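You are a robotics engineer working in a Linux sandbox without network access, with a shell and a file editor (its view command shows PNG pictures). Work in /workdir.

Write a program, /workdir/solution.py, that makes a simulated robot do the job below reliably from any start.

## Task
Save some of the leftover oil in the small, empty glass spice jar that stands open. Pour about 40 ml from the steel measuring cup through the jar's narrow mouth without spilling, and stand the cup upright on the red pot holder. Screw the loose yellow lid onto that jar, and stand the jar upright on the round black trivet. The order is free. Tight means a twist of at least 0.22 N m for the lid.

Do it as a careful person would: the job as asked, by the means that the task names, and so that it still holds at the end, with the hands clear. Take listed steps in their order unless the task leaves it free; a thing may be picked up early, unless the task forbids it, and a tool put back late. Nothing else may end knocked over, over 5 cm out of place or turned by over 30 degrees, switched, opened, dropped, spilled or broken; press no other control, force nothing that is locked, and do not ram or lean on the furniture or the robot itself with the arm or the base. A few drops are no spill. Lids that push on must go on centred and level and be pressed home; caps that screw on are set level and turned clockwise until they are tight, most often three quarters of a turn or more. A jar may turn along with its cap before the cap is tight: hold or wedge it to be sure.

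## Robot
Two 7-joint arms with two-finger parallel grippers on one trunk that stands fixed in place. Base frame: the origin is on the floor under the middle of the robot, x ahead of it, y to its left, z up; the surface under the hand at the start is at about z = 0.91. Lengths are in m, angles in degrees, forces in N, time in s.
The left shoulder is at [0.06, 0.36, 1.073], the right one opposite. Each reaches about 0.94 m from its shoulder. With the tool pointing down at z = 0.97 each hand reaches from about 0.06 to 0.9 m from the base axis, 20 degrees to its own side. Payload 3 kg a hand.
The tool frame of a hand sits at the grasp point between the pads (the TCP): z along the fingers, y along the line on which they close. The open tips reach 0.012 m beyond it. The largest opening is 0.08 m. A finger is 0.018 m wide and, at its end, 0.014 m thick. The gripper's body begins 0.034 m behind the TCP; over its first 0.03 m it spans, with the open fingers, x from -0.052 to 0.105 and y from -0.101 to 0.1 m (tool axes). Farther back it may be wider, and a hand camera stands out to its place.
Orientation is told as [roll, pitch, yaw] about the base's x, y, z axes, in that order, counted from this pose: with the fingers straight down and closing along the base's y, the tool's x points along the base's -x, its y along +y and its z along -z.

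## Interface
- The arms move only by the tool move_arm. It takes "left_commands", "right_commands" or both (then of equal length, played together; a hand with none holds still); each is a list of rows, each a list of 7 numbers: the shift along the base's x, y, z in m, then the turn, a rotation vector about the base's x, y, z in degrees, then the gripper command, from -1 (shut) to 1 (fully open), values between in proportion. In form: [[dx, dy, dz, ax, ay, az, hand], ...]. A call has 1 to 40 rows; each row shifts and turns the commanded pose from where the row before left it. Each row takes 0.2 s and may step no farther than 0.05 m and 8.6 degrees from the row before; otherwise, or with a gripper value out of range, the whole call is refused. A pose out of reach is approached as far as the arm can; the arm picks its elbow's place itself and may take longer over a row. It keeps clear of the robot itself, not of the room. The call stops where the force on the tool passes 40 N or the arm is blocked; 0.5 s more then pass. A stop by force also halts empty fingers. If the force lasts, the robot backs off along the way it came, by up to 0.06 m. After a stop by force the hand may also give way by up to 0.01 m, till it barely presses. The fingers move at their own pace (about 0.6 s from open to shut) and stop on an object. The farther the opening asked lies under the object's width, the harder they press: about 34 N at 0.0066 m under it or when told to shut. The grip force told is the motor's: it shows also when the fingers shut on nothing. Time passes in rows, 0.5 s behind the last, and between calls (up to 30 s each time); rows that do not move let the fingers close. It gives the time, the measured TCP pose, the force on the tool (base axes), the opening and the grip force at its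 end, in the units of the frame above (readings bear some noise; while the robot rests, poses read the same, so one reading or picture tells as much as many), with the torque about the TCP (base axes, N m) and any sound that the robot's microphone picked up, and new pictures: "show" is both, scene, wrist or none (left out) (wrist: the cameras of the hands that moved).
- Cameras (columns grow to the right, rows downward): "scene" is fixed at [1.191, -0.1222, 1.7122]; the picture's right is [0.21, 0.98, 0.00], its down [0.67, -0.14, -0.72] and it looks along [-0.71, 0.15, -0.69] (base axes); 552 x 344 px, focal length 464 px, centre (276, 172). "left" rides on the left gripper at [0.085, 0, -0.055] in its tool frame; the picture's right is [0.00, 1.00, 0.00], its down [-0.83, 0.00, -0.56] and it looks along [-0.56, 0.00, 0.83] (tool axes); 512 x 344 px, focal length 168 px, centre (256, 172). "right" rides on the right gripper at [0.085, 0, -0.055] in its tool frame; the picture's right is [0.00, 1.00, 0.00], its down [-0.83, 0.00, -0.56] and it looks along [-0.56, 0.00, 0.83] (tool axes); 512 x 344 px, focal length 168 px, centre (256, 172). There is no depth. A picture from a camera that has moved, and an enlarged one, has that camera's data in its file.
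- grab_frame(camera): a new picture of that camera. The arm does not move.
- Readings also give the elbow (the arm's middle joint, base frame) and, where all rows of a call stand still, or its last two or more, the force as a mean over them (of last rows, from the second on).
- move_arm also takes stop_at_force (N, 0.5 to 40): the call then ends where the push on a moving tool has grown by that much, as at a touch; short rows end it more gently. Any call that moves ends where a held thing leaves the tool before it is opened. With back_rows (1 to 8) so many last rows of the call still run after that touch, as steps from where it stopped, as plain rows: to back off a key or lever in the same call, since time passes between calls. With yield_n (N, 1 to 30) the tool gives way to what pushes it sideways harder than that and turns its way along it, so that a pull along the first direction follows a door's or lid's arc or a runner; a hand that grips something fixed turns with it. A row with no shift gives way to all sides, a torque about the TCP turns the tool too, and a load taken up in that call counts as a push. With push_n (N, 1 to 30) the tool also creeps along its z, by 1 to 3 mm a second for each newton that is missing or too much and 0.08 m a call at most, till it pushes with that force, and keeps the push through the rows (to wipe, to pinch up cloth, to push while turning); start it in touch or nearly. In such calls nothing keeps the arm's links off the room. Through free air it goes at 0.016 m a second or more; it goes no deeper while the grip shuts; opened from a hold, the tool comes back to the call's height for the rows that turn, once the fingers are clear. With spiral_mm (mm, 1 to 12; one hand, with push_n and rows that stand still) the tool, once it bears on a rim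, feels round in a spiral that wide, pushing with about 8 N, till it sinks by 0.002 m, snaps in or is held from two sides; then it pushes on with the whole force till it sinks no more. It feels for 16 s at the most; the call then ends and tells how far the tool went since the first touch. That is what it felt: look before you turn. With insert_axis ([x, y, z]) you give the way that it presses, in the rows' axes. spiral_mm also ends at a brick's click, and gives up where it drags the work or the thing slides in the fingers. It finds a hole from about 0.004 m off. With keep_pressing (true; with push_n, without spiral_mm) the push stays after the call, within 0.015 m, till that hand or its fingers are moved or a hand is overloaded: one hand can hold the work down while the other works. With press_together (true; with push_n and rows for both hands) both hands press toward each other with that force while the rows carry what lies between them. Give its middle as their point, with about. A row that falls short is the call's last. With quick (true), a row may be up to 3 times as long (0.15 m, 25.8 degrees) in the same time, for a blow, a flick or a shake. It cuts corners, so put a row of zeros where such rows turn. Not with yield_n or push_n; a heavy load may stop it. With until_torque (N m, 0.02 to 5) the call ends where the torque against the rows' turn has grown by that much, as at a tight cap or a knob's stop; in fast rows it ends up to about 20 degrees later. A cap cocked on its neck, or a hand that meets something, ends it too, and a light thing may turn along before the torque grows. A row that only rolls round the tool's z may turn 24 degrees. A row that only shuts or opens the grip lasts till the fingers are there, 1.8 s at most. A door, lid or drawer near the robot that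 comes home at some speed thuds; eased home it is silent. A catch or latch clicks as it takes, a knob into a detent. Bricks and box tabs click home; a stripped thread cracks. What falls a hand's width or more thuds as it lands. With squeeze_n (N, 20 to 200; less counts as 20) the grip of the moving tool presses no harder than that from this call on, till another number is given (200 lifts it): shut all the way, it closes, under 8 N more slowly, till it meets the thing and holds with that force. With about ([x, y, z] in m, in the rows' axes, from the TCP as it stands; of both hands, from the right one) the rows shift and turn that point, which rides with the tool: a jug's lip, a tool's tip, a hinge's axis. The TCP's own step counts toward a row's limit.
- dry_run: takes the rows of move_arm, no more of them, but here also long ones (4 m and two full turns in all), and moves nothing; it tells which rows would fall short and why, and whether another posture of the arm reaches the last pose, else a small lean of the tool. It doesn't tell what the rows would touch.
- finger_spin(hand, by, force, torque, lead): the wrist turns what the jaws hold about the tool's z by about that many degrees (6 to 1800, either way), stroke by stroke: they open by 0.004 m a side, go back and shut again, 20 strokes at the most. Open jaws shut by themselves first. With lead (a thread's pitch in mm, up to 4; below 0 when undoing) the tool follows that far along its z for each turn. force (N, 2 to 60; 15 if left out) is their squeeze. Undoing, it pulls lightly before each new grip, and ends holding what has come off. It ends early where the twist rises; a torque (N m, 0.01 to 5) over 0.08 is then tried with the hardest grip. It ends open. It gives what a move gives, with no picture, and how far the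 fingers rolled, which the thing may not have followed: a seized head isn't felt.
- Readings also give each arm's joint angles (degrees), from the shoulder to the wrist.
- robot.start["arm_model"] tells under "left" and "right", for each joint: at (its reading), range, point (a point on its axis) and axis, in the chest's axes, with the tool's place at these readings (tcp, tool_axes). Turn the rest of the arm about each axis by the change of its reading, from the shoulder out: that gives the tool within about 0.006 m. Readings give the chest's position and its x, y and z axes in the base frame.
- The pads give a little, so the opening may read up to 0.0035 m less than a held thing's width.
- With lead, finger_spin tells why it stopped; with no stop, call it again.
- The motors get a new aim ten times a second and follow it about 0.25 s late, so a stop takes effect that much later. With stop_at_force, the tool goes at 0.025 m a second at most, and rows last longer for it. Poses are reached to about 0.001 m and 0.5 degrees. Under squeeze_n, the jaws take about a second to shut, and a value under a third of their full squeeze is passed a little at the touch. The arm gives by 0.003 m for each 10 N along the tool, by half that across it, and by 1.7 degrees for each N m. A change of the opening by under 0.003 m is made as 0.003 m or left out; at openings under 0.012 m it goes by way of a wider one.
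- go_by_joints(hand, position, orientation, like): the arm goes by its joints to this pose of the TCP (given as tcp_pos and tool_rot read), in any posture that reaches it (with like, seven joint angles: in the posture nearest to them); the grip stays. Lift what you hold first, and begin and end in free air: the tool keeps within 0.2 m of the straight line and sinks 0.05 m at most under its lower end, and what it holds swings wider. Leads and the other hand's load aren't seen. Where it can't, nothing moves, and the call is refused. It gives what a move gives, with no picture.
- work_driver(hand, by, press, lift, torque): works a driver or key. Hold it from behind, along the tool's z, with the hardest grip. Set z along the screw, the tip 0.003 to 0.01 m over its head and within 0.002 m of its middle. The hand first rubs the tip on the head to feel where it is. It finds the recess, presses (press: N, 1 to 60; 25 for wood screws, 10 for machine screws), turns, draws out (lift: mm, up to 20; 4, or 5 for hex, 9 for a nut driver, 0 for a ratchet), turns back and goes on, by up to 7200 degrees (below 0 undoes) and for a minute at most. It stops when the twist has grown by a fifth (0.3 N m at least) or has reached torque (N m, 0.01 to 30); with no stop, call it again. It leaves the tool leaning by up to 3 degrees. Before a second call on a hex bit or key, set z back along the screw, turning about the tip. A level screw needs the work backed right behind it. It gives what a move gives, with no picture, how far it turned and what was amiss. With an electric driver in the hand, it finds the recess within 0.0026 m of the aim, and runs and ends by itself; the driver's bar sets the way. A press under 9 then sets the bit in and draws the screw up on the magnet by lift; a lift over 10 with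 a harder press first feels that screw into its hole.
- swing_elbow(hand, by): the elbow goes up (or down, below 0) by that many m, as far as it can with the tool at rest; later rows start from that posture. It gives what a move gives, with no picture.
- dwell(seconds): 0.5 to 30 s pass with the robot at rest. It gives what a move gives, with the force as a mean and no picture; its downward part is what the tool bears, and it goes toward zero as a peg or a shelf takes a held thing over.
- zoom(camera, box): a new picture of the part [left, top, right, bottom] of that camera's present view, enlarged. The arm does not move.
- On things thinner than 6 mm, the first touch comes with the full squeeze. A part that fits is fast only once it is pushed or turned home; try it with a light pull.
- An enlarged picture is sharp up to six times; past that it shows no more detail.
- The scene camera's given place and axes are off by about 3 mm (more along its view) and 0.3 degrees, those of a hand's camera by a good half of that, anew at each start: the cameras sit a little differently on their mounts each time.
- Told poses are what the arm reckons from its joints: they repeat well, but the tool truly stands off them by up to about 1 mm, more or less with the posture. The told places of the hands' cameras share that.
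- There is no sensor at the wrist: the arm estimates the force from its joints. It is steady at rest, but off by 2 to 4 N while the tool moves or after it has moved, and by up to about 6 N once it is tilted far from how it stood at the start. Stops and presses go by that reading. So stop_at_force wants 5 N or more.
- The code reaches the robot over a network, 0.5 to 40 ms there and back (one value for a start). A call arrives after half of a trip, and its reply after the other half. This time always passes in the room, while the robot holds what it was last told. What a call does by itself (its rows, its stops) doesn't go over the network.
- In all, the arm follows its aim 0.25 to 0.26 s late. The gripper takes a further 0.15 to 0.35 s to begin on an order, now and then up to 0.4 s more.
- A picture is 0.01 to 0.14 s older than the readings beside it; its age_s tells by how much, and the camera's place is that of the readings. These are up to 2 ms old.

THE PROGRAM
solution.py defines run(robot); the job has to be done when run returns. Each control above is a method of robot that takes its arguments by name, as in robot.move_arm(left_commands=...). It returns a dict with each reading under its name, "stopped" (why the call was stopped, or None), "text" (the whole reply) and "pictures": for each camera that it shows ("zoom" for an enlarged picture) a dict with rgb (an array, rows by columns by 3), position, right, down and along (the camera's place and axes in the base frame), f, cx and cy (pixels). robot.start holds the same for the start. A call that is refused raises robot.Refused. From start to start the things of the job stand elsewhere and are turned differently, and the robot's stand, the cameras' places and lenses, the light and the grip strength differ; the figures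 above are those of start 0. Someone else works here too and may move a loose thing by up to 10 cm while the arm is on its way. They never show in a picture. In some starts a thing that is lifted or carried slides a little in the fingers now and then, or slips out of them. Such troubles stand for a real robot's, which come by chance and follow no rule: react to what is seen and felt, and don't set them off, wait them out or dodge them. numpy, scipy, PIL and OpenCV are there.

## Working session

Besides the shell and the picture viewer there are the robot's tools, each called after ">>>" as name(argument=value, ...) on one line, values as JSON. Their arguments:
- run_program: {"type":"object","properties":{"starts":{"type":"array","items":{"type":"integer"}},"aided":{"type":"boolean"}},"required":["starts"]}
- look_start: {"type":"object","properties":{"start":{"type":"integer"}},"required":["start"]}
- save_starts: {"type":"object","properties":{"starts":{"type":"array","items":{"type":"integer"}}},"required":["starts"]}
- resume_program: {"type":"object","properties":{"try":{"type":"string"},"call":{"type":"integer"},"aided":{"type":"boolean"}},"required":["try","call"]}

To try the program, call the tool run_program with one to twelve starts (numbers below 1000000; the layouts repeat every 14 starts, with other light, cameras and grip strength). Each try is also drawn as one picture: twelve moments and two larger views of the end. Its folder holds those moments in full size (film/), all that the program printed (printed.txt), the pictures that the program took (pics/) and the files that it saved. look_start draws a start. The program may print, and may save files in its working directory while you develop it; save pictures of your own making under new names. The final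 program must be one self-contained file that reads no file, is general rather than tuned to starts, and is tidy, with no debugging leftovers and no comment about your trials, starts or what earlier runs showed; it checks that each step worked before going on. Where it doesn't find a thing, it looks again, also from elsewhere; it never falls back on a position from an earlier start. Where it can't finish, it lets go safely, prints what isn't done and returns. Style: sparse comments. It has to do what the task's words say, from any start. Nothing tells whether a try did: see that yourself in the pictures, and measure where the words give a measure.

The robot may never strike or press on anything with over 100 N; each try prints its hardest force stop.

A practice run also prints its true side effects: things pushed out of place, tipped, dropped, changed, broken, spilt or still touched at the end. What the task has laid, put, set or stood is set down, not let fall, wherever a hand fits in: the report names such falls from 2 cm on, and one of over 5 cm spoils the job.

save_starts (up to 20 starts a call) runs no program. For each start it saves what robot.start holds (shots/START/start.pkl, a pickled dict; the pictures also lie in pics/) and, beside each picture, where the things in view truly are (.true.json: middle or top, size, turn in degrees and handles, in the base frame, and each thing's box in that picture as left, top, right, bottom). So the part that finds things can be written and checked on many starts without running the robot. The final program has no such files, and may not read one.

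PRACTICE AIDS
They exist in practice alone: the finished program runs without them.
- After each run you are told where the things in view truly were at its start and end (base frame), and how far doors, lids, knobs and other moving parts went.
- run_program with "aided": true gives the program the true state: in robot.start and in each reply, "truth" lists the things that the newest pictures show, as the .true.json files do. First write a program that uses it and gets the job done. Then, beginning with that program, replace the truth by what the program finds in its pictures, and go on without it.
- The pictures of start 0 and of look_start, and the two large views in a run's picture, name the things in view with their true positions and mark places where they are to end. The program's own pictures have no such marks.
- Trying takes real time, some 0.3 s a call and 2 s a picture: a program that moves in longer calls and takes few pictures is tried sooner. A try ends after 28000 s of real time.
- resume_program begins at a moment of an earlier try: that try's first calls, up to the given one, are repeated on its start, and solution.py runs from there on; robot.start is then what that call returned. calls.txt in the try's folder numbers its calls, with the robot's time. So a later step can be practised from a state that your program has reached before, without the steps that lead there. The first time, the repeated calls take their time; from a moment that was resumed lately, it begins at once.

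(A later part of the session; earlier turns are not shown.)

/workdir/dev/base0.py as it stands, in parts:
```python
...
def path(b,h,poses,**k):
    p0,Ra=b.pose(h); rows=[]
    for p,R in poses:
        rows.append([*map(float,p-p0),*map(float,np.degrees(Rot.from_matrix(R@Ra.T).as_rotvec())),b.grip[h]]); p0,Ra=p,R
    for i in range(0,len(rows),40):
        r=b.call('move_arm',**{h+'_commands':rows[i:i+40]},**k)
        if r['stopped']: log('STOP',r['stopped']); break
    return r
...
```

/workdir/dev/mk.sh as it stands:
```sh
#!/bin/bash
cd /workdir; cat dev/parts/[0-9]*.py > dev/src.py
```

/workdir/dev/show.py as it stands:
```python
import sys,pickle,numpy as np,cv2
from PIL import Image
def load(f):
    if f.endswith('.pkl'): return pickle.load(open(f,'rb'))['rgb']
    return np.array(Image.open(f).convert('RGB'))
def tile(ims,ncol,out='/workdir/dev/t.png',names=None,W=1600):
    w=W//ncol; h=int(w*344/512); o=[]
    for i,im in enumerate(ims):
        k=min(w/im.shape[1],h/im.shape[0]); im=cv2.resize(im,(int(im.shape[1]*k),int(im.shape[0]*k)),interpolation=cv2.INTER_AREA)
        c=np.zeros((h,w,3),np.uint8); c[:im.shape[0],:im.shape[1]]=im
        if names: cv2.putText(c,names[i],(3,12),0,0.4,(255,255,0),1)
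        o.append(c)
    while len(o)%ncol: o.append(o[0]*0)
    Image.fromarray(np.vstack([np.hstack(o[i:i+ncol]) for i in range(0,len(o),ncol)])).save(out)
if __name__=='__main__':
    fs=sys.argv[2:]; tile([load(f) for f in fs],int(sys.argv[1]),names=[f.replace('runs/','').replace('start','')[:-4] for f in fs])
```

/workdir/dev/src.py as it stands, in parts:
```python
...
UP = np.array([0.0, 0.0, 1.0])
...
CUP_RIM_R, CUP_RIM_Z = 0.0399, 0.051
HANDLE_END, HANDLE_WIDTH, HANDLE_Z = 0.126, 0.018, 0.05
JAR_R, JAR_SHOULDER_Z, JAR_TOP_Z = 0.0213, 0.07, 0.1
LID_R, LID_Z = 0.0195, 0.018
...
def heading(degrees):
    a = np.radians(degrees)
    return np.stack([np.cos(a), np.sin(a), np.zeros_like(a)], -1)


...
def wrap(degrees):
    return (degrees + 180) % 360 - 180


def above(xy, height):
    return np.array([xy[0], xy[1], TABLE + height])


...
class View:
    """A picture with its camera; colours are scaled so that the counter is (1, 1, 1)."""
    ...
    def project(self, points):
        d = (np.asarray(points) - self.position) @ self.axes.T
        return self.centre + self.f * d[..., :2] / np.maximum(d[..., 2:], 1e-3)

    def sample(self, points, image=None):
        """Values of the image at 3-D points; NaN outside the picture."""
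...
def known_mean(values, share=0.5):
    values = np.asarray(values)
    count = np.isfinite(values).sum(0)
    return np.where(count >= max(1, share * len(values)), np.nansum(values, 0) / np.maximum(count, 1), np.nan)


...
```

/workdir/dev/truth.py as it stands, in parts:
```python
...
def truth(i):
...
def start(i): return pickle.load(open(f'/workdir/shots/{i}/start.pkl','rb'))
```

View /workdir/dev/t2.png

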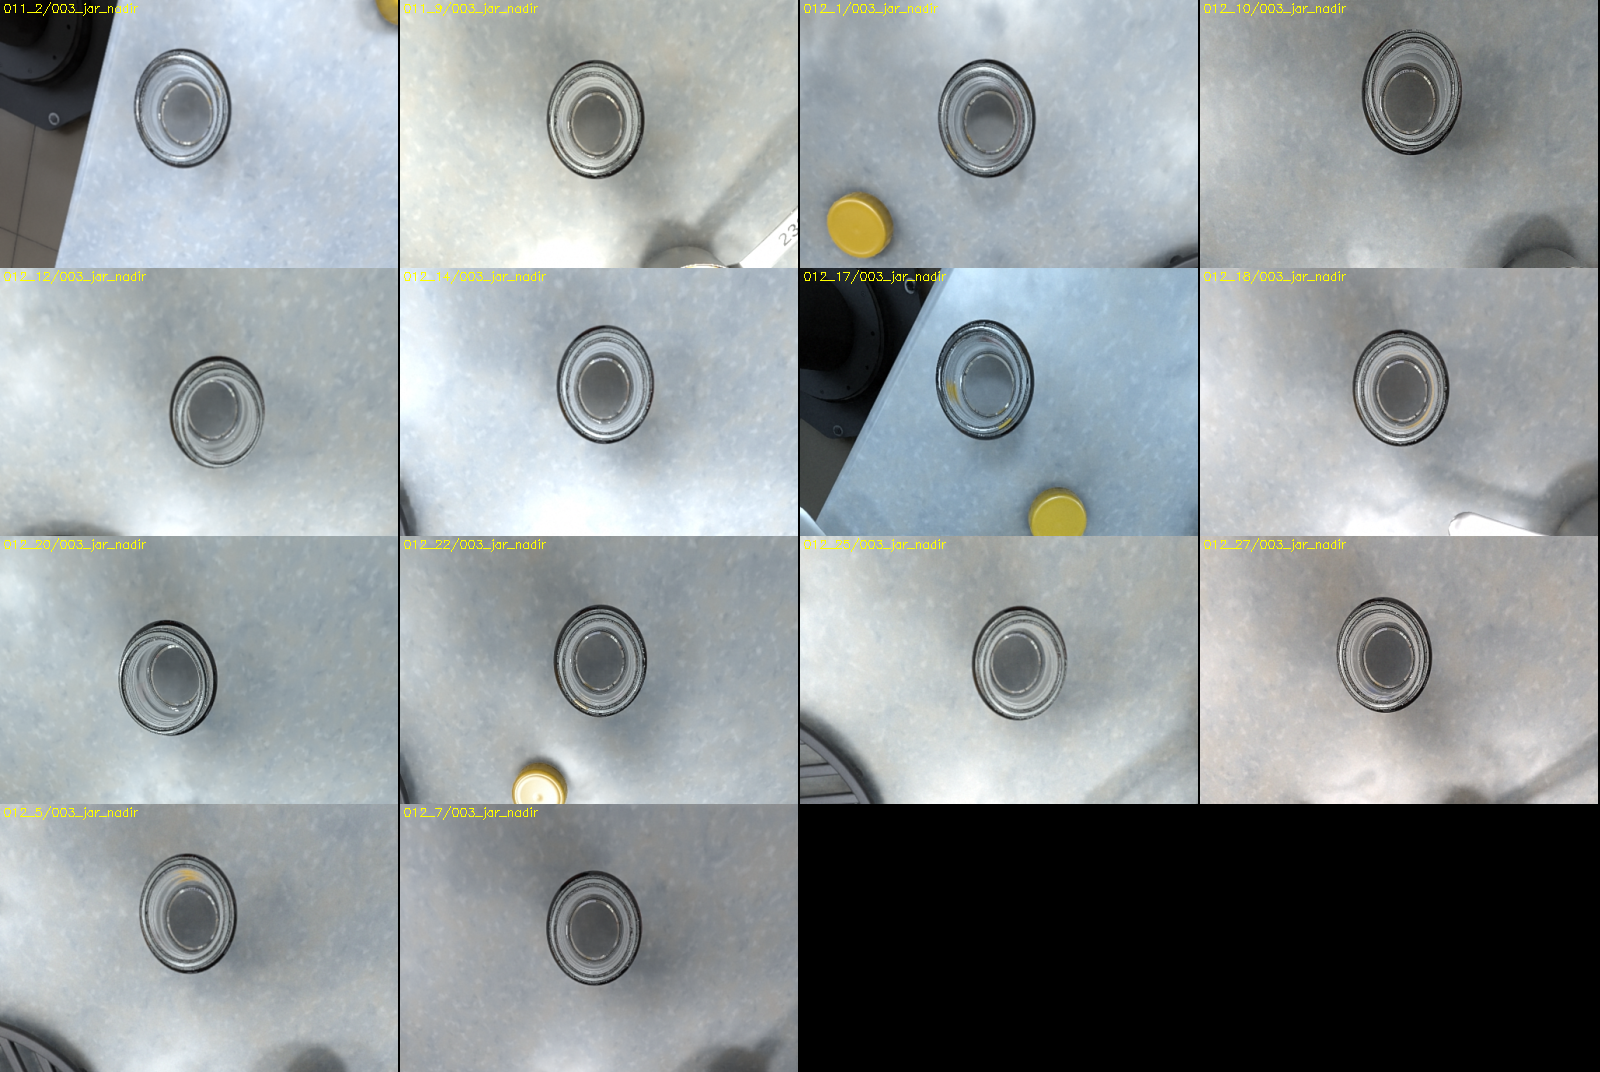

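View /workdir/dev/t.png

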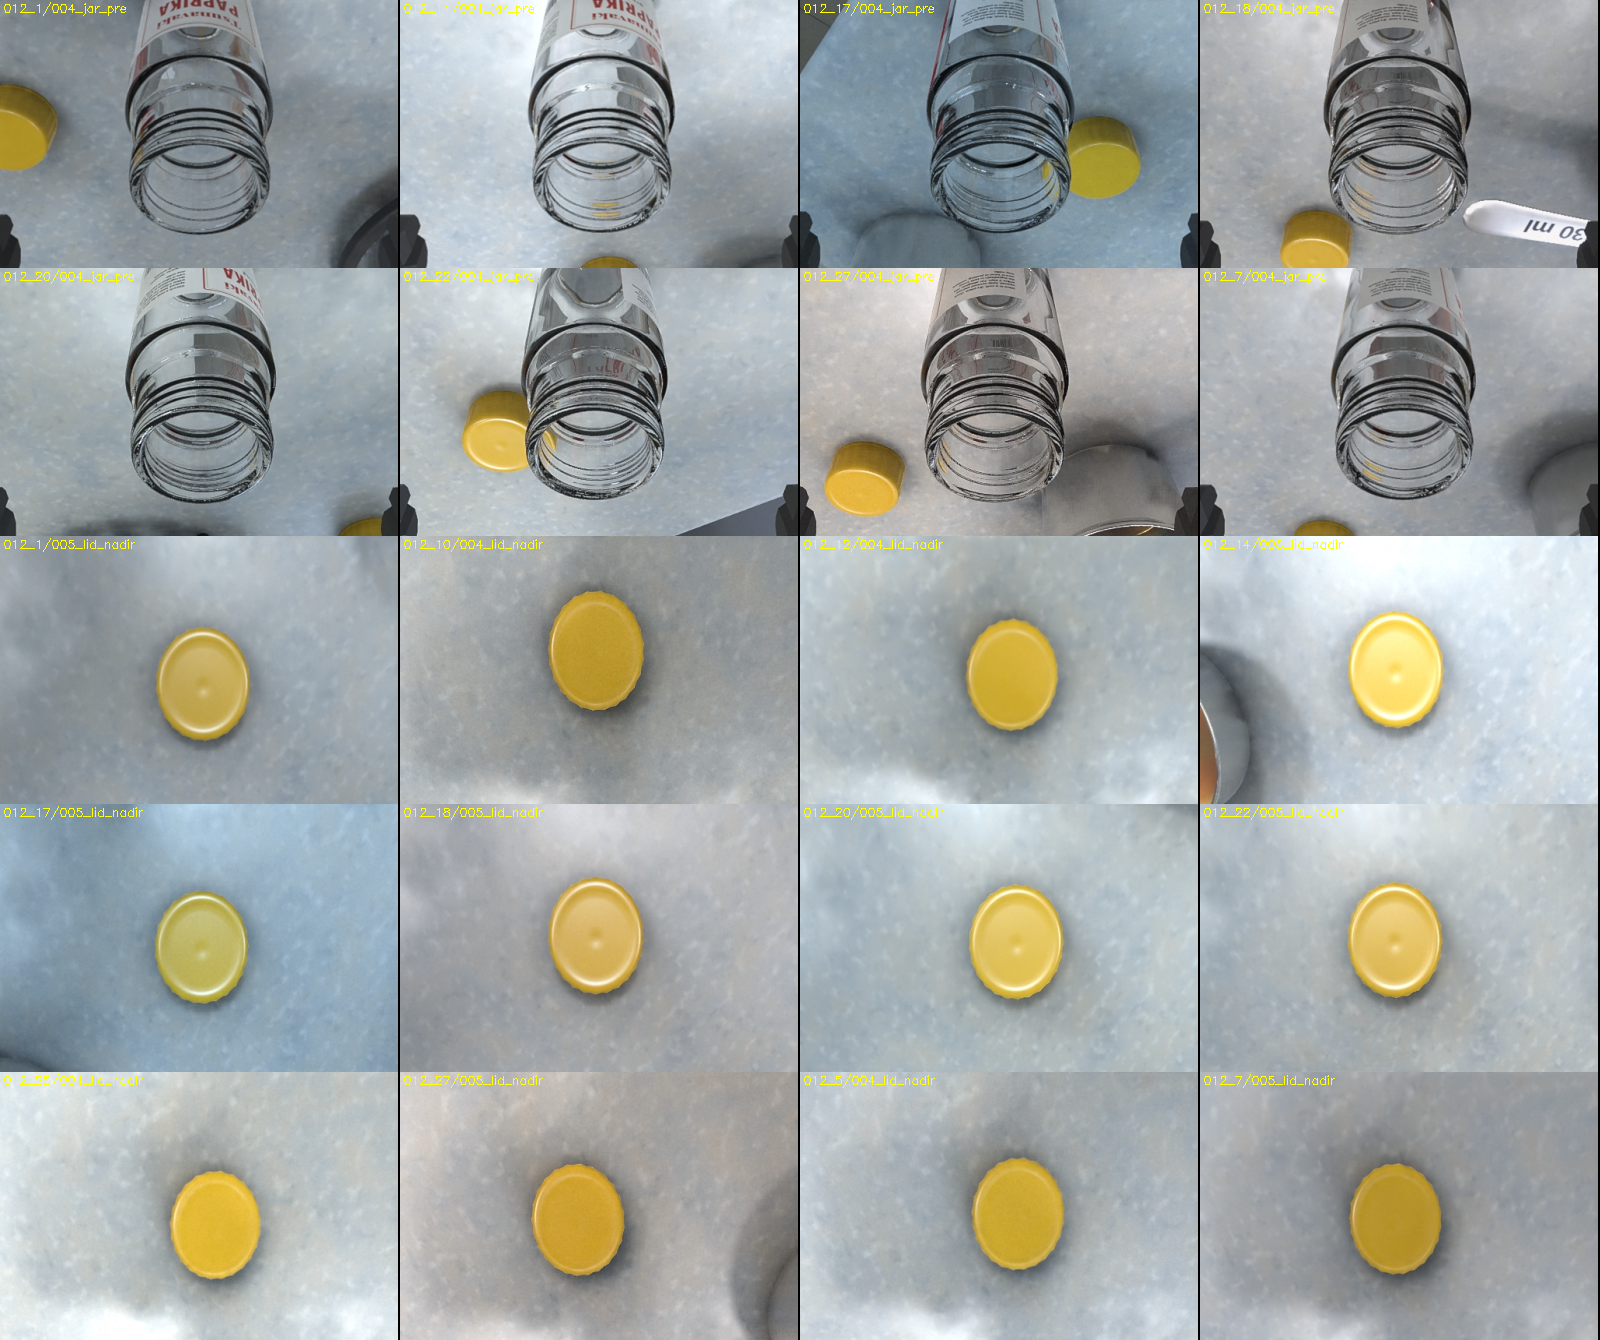

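```bash
cd /workdir; python3 dev/show.py 4 runs/01[12]_*/*cup_pre.pkl; cp dev/t.png dev/t2.png; python3 dev/show.py 4 runs/01[12]_*/*cup_high.pkl; for f in runs/012_*/log.txt; do echo $f; tail -2 $f; done
```

```text
runs/012_start1/log.txt
cup yaw 1.0 -69.70907612301642 True
[-0.001   0.0009 -0.001 ] 0.699476399496497 [ 61.6  41.9 -54.   74.2  33.5  80.2   8.6]
runs/012_start10/log.txt
cup yaw 238.0 166.08093789355786 True
[-0.0008  0.     -0.0001] 237.80069813524517 [ -49.1   41.1   91.5  110.4  -42.3   75.6 -182.2]
runs/012_start12/log.txt
cup yaw 234.0 171.2514269328414 True
[0.     0.001  0.0006] 233.69982546685327 [  -2.    30.4   26.5   79.1  -13.6   73.5 -208.6]
runs/012_start14/log.txt
cup yaw -79.00000000000001 -162.89865454248132 True
[-0.0009 -0.0012  0.0018] -79.40026180005238 [ 43.5  -3.9  -4.5 123.1  -0.4  60.5 118.6]
runs/012_start17/log.txt
cup yaw 162.0 67.98948784992632 True
[-0.0007 -0.0011  0.0001] 161.99982546685328 [  44.6   -8.8    4.3  128.8    0.5   60.  -113.4]
runs/012_start18/log.txt
cup yaw 46.0 -43.234346330360694 True
[ 0.0009 -0.0004  0.0003] 45.8 [ 39.    1.1   5.2 117.5  -0.1  61.   -1.6]
runs/012_start20/log.txt
cup yaw -36.0 -115.58786841081746 True
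[ 0.0005 -0.0002 -0.0002] -36.699999999999996 [ 20.4  -8.   13.7 127.7   2.1  60.   69.6]
runs/012_start22/log.txt
cup yaw 3.0 -69.06265380173485 True
[0.0007 0.0002 0.    ] 2.8008726710502287 [ 22.2  -7.5   4.7 127.6   0.7  59.4  23.7]
runs/012_start25/log.txt
cup yaw 105.00000000000001 31.38393200265631 True
[-0.0016  0.0002  0.0008] 104.69982546685326 [ 50.6  24.7 -26.9  87.6  11.8  70.4 -82.8]
runs/012_start27/log.txt
cup yaw -90.0 -171.6752722326439 True
[ 0.0029 -0.0008 -0.0004] -90.10017453314673 [-59.7 -48.4  79.1 118.   48.2  79.5  92.4]
runs/012_start5/log.txt
cup yaw 220.0 143.37974653743265 True
[0.0001 0.0002 0.0001] 219.8003490673568 [  44.4   12.3  -13.9  103.2    3.5   64.5 -190.5]
runs/012_start7/log.txt
cup yaw -68.0 -140.52478612590468 True
[-0.0019  0.0019  0.0012] -67.7 [ 44.9   2.6 -17.4 115.4   1.1  62.1  94.7]
```

View /workdir/dev/t2.png

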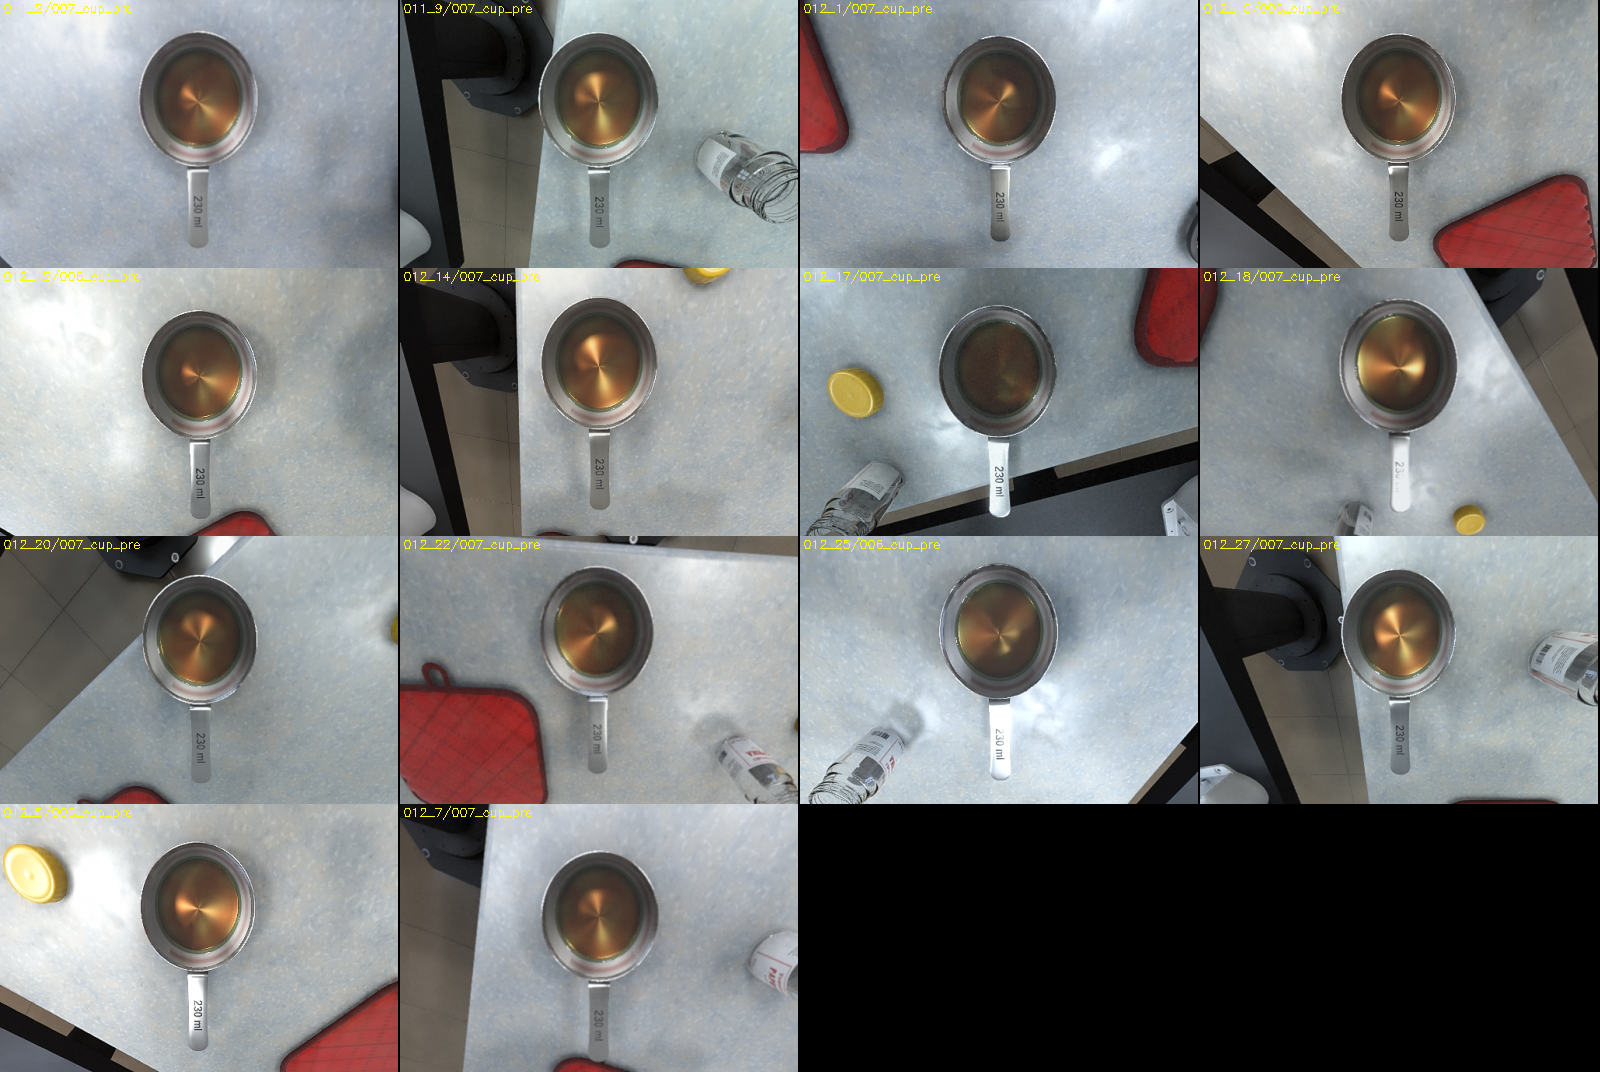

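View /workdir/dev/t.png

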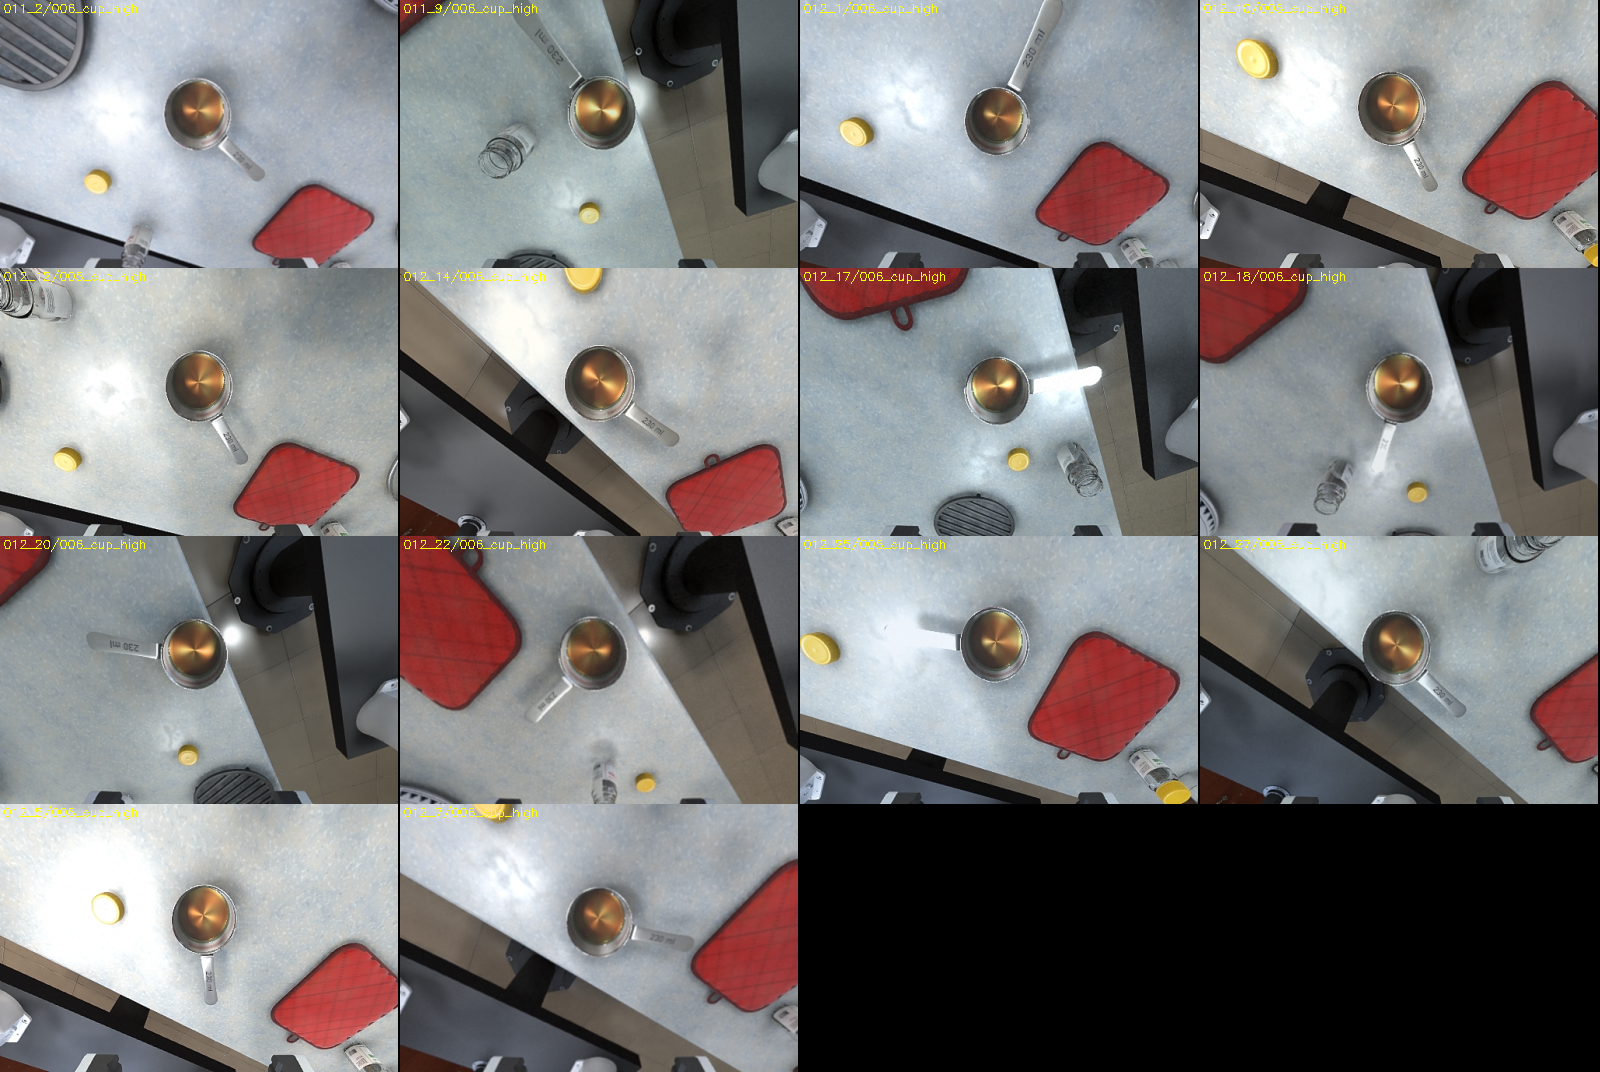

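```bash
cd /workdir; cat > dev/parts/40_fits.py <<'EOF'
# ---------------------------------------------------------------- close looks

RING = heading(np.arange(0, 360, 4.0))
JAR_SHAPE = np.array([[0.0205, 0.001], [JAR_R, 0.004], [JAR_R, JAR_SHOULDER_Z], [0.0183, 0.075], [0.0183, 0.081],
                      [0.0168, 0.083], [0.0168, 0.097], [0.016, JAR_TOP_Z]])
LID_SHAPE = np.array([[LID_R, 0.0], [LID_R, LID_Z - 0.002], [LID_R - 0.0015, LID_Z]])


def search(score, centre, reach, step, axes=np.eye(3)[:2]):
    """The best score on a grid around a centre, and where it is."""
    ticks = np.arange(-round(reach / step), round(reach / step) + 1) * step
    tries = centre + np.stack(np.meshgrid(*[ticks] * len(axes)), -1).reshape(-1, len(axes)) @ axes
    scores = np.nan_to_num(np.concatenate([score(part) for part in np.array_split(tries, len(tries) // 2000 + 1)]))
    return float(scores.max()), tries[np.argmax(scores)]


def contrast(view, image, points, across):
    return view.sample(points + across, image) - view.sample(points - across, image)


def outline(view, shape, foot):
    """Offsets from its foot of points on the outline of an upright round thing, and their normals."""
    z = np.union1d(shape[:, 1], np.arange(shape[0, 1], shape[-1, 1], 0.004))
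    r = np.interp(z, shape[:, 1], shape[:, 0])
    scale = 1 / (view.position[2] - foot[2] - z)
    centres = (foot - view.position)[:2] * scale[:, None]
    flat = centres[:, None] + (r * scale)[:, None, None] * RING[:, :2]
    covered = (np.linalg.norm(flat[:, :, None] - centres, axis=-1) < r * scale * 0.998).any(-1)
    level, spoke = np.nonzero(~covered)
    return r[level, None] * RING[spoke] + z[level, None] * UP, RING[spoke]


def fit_outline(view, image, shape, foot, reach, strong):
    """Where the image rises most evenly across the outline: how well, from 0 to 1, and the foot."""
    for reach, step, width in ((reach, 1e-3, 1e-3), (2e-3, 4e-4, 7e-4), (6e-4, 1e-4, 5e-4)):
        offsets, normals = outline(view, shape, foot)
        quality, foot = search(lambda feet: known_mean(
            np.tanh(contrast(view, image, feet[:, None] + offsets, width * normals).T / strong), 0.4), foot, reach, step)
    return quality, foot


def fit_jar(view, foot, reach=0.015):
    return fit_outline(view, view.light, JAR_SHAPE, foot, reach, 0.25)


def fit_lid(view, foot, reach=0.015):
    return fit_outline(view, -view.yellow, LID_SHAPE, foot, reach, 0.25)


def fit_cup(view, foot, reach=0.015):
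    light, rim = view.light, CUP_RIM_R * RING + CUP_RIM_Z * UP

    def score(feet):
        points = feet[:, None] + rim
        edges = [abs(contrast(view, light, points - inset * RING, 7e-4 * RING)) for inset in (0, 0.0012)]
        return known_mean(np.tanh(sum(edges).T / 0.4))

    return search(score, search(score, foot, reach, 1e-3)[1], 1.5e-3, 2.5e-4)


def fit_handle(view, foot):
    """How clearly the cup's handle is seen, and where it points."""
    light, angles = view.light, np.arange(0, 360, 0.5)
    along, across = heading(angles)[:, None], heading(angles + 90)[:, None]
    spine = foot + HANDLE_Z * UP + np.linspace(0.047, HANDLE_END - 0.012, 30)[:, None] * along
    sides = [known_mean(np.tanh(np.max([abs(contrast(view, light, spine + (s * HANDLE_WIDTH / 2 + slack) * across,
                                                     0.0012 * across)) for slack in (-7e-4, 7e-4)], 0).T / 0.12), 0.3)
             for s in (-1, 1)]
    root = foot + HANDLE_Z * UP + 0.0435 * along + np.linspace(-0.007, 0.007, 8)[:, None] * across
    bend = np.tanh(np.max([abs(contrast(view, light, root + slack * along, 0.001 * along))
                           for slack in (0, 0.001)], 0).mean(1) / 0.3)
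    score = np.nan_to_num(sides[0] + sides[1] + np.minimum(*sides) + bend) / 4
    return float(score.max()), float(angles[np.argmax(score)])
EOF
bash dev/mk.sh
cat > dev/tfit.py <<'EOF'
import sys,glob,pickle,time; sys.path.insert(0,'dev')
from src import *; from truth import truth
import re
np.set_printoptions(precision=2,suppress=True,linewidth=170)
def LV(f):
    d=pickle.load(open(f,'rb')); return View(d,white=d['white']),d
def st(f): return int(re.search(r'start(\d+)',f).group(1))
if __name__=='__main__':
  for pat,fit,k in (('jar_nadir',fit_jar,'jar'),('jar_pre',fit_jar,'jar'),('lid_nadir',fit_lid,'lid'),('cup_high',fit_cup,'cup'),('cup_pre',fit_cup,'cup')):
    print(pat); t0=time.time()
    for f in sorted(glob.glob(f'runs/01[12]_*/*{pat}.pkl')):
        v,d=LV(f); T=truth(st(f)); q,p=fit(v,above(d['guess'],0)+[0.004,-0.003,0])
        false=max(fit(v,above(T[k],0)+0.03*u,0.015)[0] for u in heading(np.array([0,90,180,270.])))
        s=f'  {st(f):3d} q={q:.2f} false={false:.2f} err={(p[:2]-T[k])*1e3}'
        if k=='cup':
            q,a=fit_handle(v,p); s+=f' handle {q:.2f} {wrap(a-T["yaw"]):.1f}'
        print(s)
    print(time.time()-t0)
EOF
python3 dev/tfit.py
```

```text
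jar_nadir
    2 q=0.99 false=0.16 err=[-0.75  1.26]
    9 q=1.00 false=0.16 err=[0.19 0.6 ]
    1 q=1.00 false=0.15 err=[-0.73  0.35]
   10 q=0.97 false=0.18 err=[ 0.02 -0.67]
   12 q=0.90 false=0.11 err=[-0.77  0.13]
   14 q=1.00 false=0.12 err=[-0.03 -0.44]
   17 q=1.00 false=0.15 err=[0.26 0.17]
   18 q=1.00 false=0.09 err=[0.11 0.6 ]
   20 q=0.19 false=0.12 err=[ -2.52 -13.45]
   22 q=1.00 false=0.11 err=[-1.02  1.45]
   25 q=0.96 false=0.10 err=[-1.02  0.12]
   27 q=0.99 false=0.15 err=[0.36 1.11]
    5 q=0.99 false=0.11 err=[ 0.41 -0.13]
    7 q=1.00 false=0.11 err=[-1.18 -0.  ]
5.1098103523254395
jar_pre
    2 q=0.49 false=0.33 err=[0.  0.2]
    9 q=0.52 false=0.33 err=[0.8 0.3]
    1 q=0.54 false=0.30 err=[0.6 0.5]
   14 q=0.63 false=0.34 err=[ 0.  -0.3]
   17 q=0.62 false=0.32 err=[-0.2  0.2]
   18 q=0.66 false=0.30 err=[0.  0.5]
   20 q=0.59 false=0.33 err=[-0.4 -0.7]
   22 q=0.66 false=0.26 err=[1.1 0.1]
   27 q=0.67 false=0.37 err=[0.5 0.9]
    7 q=0.66 false=0.27 err=[-0.3 -1. ]
4.614339590072632
lid_nadir
    2 q=0.74 false=0.04 err=[-0.75  1.09]
    9 q=0.74 false=0.04 err=[ 0.26 -0.01]
    1 q=0.74 false=0.05 err=[0.03 0.26]
   10 q=0.79 false=0.05 err=[-0.31 -0.16]
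   12 q=0.77 false=0.05 err=[-0.38  0.35]
   14 q=0.70 false=0.04 err=[-0.32 -0.56]
   17 q=0.72 false=0.05 err=[0.54 0.13]
   18 q=0.66 false=0.04 err=[ 0.68 -0.23]
   20 q=0.72 false=0.05 err=[-0.52 -0.74]
   22 q=0.62 false=0.04 err=[-0.19  0.21]
   25 q=0.72 false=0.04 err=[-1.07  0.38]
   27 q=0.78 false=0.05 err=[-0.28  0.72]
    5 q=0.78 false=0.05 err=[-0.29 -0.19]
    7 q=0.72 false=0.05 err=[-1.26  0.5 ]
1.8723211288452148
cup_high
    2 q=0.84 false=0.31 err=[-0.95 -0.44] handle 0.82 0.0
    9 q=0.93 false=0.43 err=[ 0.45 -1.1 ] handle 0.81 0.5
    1 q=0.94 false=0.44 err=[1.84 1.14] handle 0.82 0.0
   10 q=0.97 false=0.36 err=[-1.46  0.26] handle 0.96 0.5
   12 q=0.95 false=0.35 err=[-1.43 -0.58] handle 0.94 0.5
   14 q=0.97 false=0.41 err=[ 0.52 -0.92] handle 0.87 -0.5
   17 q=0.95 false=0.40 err=[-1.02  0.55] handle 0.58 18.5
   18 q=0.89 false=0.32 err=[2.63 1.96] handle 0.76 1.0
   20 q=0.92 false=0.41 err=[ 1.75 -1.09] handle 0.75 -0.5
   22 q=0.82 false=0.35 err=[ 1.19 -1.56] handle 0.72 1.5
   25 q=0.95 false=0.36 err=[-0.68  0.38] handle 0.57 1.0
   27 q=0.96 false=0.43 err=[-1.34 -1.66] handle 0.94 1.0
    5 q=0.94 false=0.37 err=[-1.27 -1.13] handle 0.88 0.0
    7 q=0.84 false=0.35 err=[ 0.15 -1.01] handle 0.69 0.5
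3.047956705093384
cup_pre
    2 q=0.92 false=0.36 err=[-1. -1.] handle 0.84 0.5
    9 q=0.92 false=0.51 err=[ 0.25 -1.  ] handle 0.97 0.0
    1 q=0.95 false=0.38 err=[3.  0.5] handle 0.92 -0.5
   10 q=0.96 false=0.37 err=[-1.25 -1.25] handle 0.97 0.0
   12 q=0.93 false=0.35 err=[-1.5  -1.25] handle 0.95 0.5
   14 q=0.93 false=0.38 err=[ 1.   -0.75] handle 0.97 0.0
   17 q=0.96 false=0.40 err=[-1.   0.5] handle 0.96 0.0
   18 q=0.94 false=0.41 err=[1.75 1.25] handle 0.82 1.0
   20 q=0.94 false=0.44 err=[ 1.25 -1.25] handle 0.85 0.0
   22 q=0.93 false=0.45 err=[ 1.   -0.75] handle 0.70 0.0
   25 q=0.94 false=0.37 err=[-1.25  0.5 ] handle 0.74 -0.5
   27 q=0.94 false=0.47 err=[ 0. -2.] handle 0.93 0.5
    5 q=0.96 false=0.37 err=[-1.5  -1.25] handle 0.87 0.0
    7 q=0.91 false=0.32 err=[ 0.  -1.5] handle 0.94 0.0
3.362455129623413
```

```bash
cd /workdir; cat > dev/ov.py <<'EOF'
import sys; sys.path.insert(0,'dev')
from tfit import *; from show import tile
def draw(im,v,P,col=(255,0,0),k=1):
    for u in v.project(P).reshape(-1,2):
        if np.isfinite(u).all() and abs(u).max()<5000: cv2.circle(im,(int((u[0]*k-.5)*16),int((u[1]*k-.5)*16)),16,col,-1,cv2.LINE_AA,4)
def big(d,k=2): return cv2.resize(d['rgb'],None,fx=k,fy=k,interpolation=cv2.INTER_CUBIC)
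if __name__=='__main__':
    ims=[]
    for f in ['runs/011_start2/004_jar_pre.pkl','runs/012_start14/004_jar_pre.pkl','runs/012_start1/004_jar_pre.pkl','runs/012_start22/004_jar_pre.pkl']:
        v,d=LV(f); q,p=fit_jar(v,above(d['guess'],0)); im=big(d); draw(im,v,p+outline(v,JAR_SHAPE,p)[0],k=2); draw(im,v,p+0.014*RING[::3]+0.1*UP,(0,255,0),k=2); ims.append(im)
    tile(ims,2)
EOF
python3 dev/ov.py
```

```text
(no output)
```

View /workdir/dev/t.png

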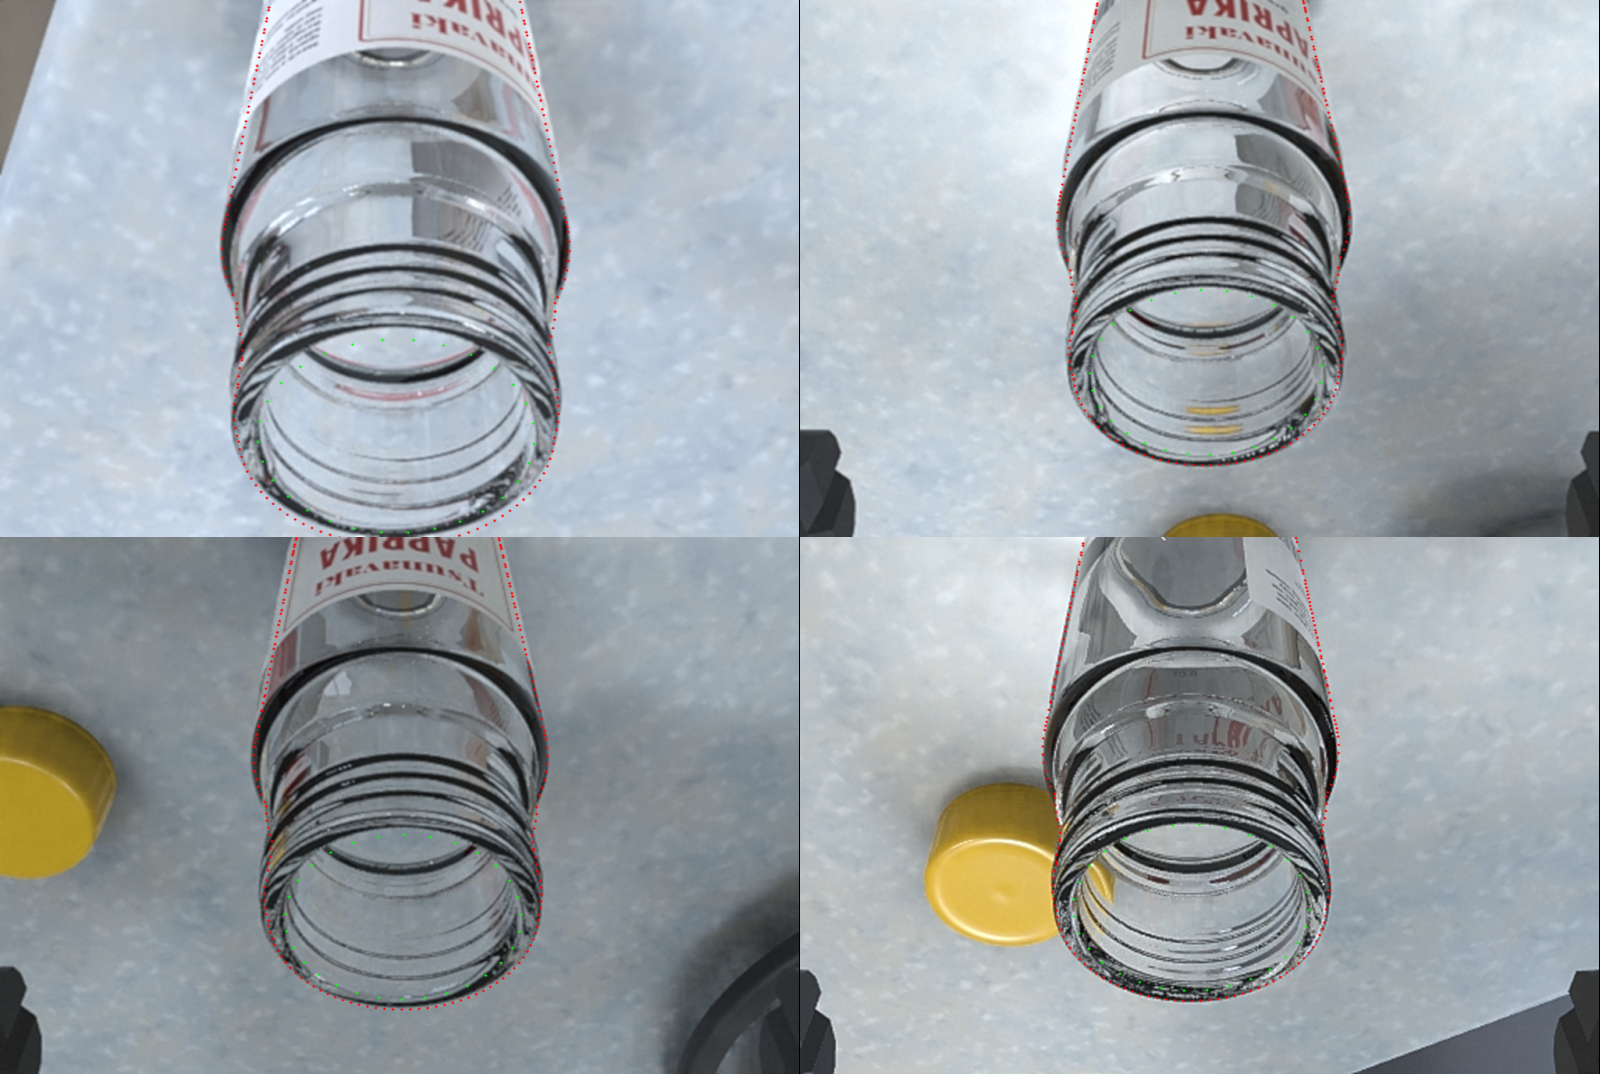

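```bash
cd /workdir; ls runs/00[345]_start0 runs/004_start0/pics | head -120; cat runs/004_start0/solution.py | tail -60
```

```text
runs/003_start0:
calls.txt
film
film.png
jar_scene.pkl
jar_scene.png
lid_over.pkl
lid_over.png
pics
printed.txt
solution.py

runs/004_start0:
calls.txt
film
film.png
log.txt
pics
printed.txt
solution.py

runs/004_start0/pics:
034_scene.json
034_scene.png
037_scene.json
037_scene.png
040_scene.json
040_scene.png
042_scene.json
042_scene.png
044_scene.json
044_scene.png
046_scene.json
046_scene.png
048_scene.json
048_scene.png
050_scene.json
050_scene.png
052_scene.json
052_scene.png
054_scene.json
054_scene.png
056_scene.json
056_scene.png
058_scene.json
058_scene.png
060_scene.json
060_scene.png
063_scene.json
063_scene.png

runs/005_start0:
above.pkl
above.png
at.pkl
at.png
back.pkl
back.png
calls.txt
film
film.png
lifted.pkl
lifted.png
log.txt
pics
printed.txt
s20.pkl
s20.png
s35.pkl
s35.png
s42.pkl
s42.png
s46.pkl
s46.png
s50.pkl
s50.png
s54.pkl
s54.png
s58.pkl
s58.png
s62.pkl
s62.png
s66.pkl
s66.png
s70.pkl
s70.png
send.pkl
send.png
shut.pkl
shut.png
solution.py
w20.pkl
w20.png
w35.pkl
w35.png
w42.pkl
w42.png
w46.pkl
w46.png
w50.pkl
w50.png
w54.pkl
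w54.png
w58.pkl
w58.png
w62.pkl
w62.png
w66.pkl
w66.png
w70.pkl
w70.png
import numpy as np, cv2, pickle
from scipy.spatial.transform import Rotation as Rot
from PIL import Image
R0=np.diag([-1.,1.,-1.])
def rot(axis,deg):
    a=np.array(axis,float); return Rot.from_rotvec(a/np.linalg.norm(a)*np.radians(deg)).as_matrix()
def rpy(r,p,y): return Rot.from_euler('xyz',[r,p,y],degrees=True).as_matrix()@R0
class B:
    def __init__(s,robot):
        s.r=robot; s.last=robot.start; s.grip={'left':1.,'right':1.}
    def pose(s,h): return np.array(s.last[h+'_tcp_pos']), rpy(*s.last[h+'_tool_rot'])
    def call(s,name,**k):
        s.last=getattr(s.r,name)(**k); return s.last
    def move(s,h,p=None,R=None,grip=None,step=0.04,turn=8,**k):
        p0,Ra=s.pose(h)
        p=p0 if p is None else np.array(p,float); R=Ra if R is None else R
        if grip is not None: s.grip[h]=grip
        rv=np.degrees(Rot.from_matrix(R@Ra.T).as_rotvec())
        n=int(max(1,np.ceil(np.linalg.norm(p-p0)/step),np.ceil(np.linalg.norm(rv)/turn)))
        rows=[[*map(float,(p-p0)/n),*map(float,rv/n),s.grip[h]]]*n
        for i in range(0,n,40):
            r=s.call('move_arm',**{h+'_commands':rows[i:i+40]},**k)
            if r['stopped']: print('STOP',r['stopped']); break
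        return r
def project(c,P):
    d=np.asarray(P,float)-c['position']; z=d@c['along']
    return np.stack([c['cx']+c['f']*(d@c['right'])/z,c['cy']+c['f']*(d@c['down'])/z],-1)
def zoom_at(b,cam,c,P,rad,name):
    u,v=project(c,P); w=rad*c['f']/np.linalg.norm(np.array(P)-c['position'])
    r=b.r.zoom(camera=cam,box=[float(u-w*1.3),float(v-w),float(u+w*1.3),float(v+w)])
    z=r['pictures']['zoom']; pickle.dump(z,open(name+'.pkl','wb')); Image.fromarray(z['rgb']).save(name+'.png'); print(name,z['rgb'].shape,z['f'],z['cx'],z['cy'],u,v,w)
    return z
def brief(r,h):
    keep=[l for l in r['text'].split('\n') if not any(l.startswith(k) for k in ('chest','left_','right_','left joints','right joints','time'))]
    return f"t={r['time']} p={r[h+'_tcp_pos']} r={r[h+'_tool_rot']} F={r[h+'_contact_force']} T={r[h+'_torque']} w={r[h+'_width']} g={r[h+'_gripper_force']} | "+' | '.join(keep)
def thing(r,name):
    return [t for t in r['truth'] if t['name']==name and 'centre' in t]
_log=open('log.txt','w')
def log(*a): print(*a,file=_log,flush=True)
def run(robot):
    b=B(robot); h='left'
    def tr():
        r=robot.grab_frame(camera='scene'); log('   ',[(t['name'],t['centre'],t['yaw'],t['tilt']) for t in r['truth'] if t['name'] in('lid','paprika jar') and t['centre'][1]>-0.3])
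    r=b.call('move_arm',left_commands=[[0,0,0,0,0,8,0.5]]*30); log(brief(r,h)); tr()
    r=b.move(h,[0.684,0.043,1.0108],rpy(0,0,60),grip=0.5); log(brief(r,h))
    r=b.move(h,grip=-1); log(brief(r,h)); tr()
    r=b.call('move_arm',left_commands=[[0,0,0,0,0,0,-1]]*8,push_n=30); log(brief(r,h)); tr()
    for i in range(8):
        r=b.call('move_arm',left_commands=[[0,0,0,0,0,-2,-1]]*10,push_n=30); log(brief(r,h)); tr()
    r=b.call('move_arm',left_commands=[[0,0,0,0,0,2,-1]]*5,push_n=30); log(brief(r,h)); tr()
    r=b.call('move_arm',left_commands=[[0,0,0,0,0,-1,-1]]*30,push_n=30,until_torque=0.3); log(brief(r,h)); tr()
```

```bash
cd /workdir; d=runs/005_start0; python3 dev/show.py 3 $d/lifted.png $d/w20.png $d/w35.png $d/w42.png $d/w50.png $d/w62.png $d/w70.png $d/back.png $d/send.png; tail -32 $d/solution.py
```

```text
    r=b.r.zoom(camera=cam,box=[float(u-w*1.3),float(v-w),float(u+w*1.3),float(v+w)])
    z=r['pictures']['zoom']; savepic(z,name); return z
def run(robot):
    b=B(robot); h='right'
    jar=np.array([0.683,0.045,1.01]); cup=np.array([0.4577,0.0347,0.962]); yaw=-79
    d=np.array([np.cos(np.radians(yaw)),np.sin(np.radians(yaw)),0])
    sc=robot.start['pictures']['scene']
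    def tr():
        r=robot.grab_frame(camera='scene'); log('   ',[(t['name'],t['centre'],t['yaw'],t['tilt']) for t in r['truth'] if t['name'] in('measuring cup','paprika jar')])
    r=b.move('left',[0.45,0.4,1.25],rpy(0,0,0))
    g=cup+0.07*d
    r=b.move(h,g+[0,0,0.1],rpy(0,0,yaw),grip=0.3,show='wrist'); log(brief(r,h))
    zoom_at(b,h,r['pictures'][h],cup+0.04*d,0.09,'above')
    r=b.move(h,g+[0,0,-0.003],rpy(0,0,yaw),step=0.02,show='wrist'); log(brief(r,h)); savepic(r['pictures'][h],'at')
    r=b.move(h,grip=-1,show='wrist'); log(brief(r,h)); savepic(r['pictures'][h],'shut'); tr()
    r=b.move(h,g+[0,0,0.14],rpy(0,0,yaw),step=0.01,show='wrist'); log(brief(r,h)); savepic(r['pictures'][h],'lifted'); tr()
    y2=-60; Ry=rpy(0,0,y2); u=np.array([np.cos(np.radians(y2-90)),np.sin(np.radians(y2-90)),0])
    lip=np.array([0.07,0,-0.003])+0.039*(Ry.T@u); ax=np.cross([0,0,1],u); log(lip)
    def pp(phi):
        R=rot(ax,phi)@Ry if phi else Ry
        hh=min(0.06,0.005+0.014/np.tan(np.radians(max(phi,1))))
        return jar-0.003*u+[0,0,hh]-R@lip,R
    r=b.move(h,*pp(0),step=0.01,turn=3); log(brief(r,h))
    phi=0
    for nxt in (20,35,42,46,50,54,58,62,66,70):
        st=2 if nxt<=35 else 0.4
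        r=path(b,h,[pp(a) for a in np.linspace(phi,nxt,int(np.ceil((nxt-phi)/st))+1)[1:]],show='wrist'); phi=nxt
        log(phi,brief(r,h)); savepic(r['pictures'][h],f'w{phi}')
        zoom_at(b,'scene',sc,jar+[0,0,-0.02],0.09,f's{phi}')
    tr()
    r=path(b,h,[pp(a) for a in np.arange(68,-1,-2)],show='wrist'); savepic(r['pictures'][h],'back')
    zoom_at(b,'scene',sc,jar+[0,0,-0.02],0.09,'send')
```

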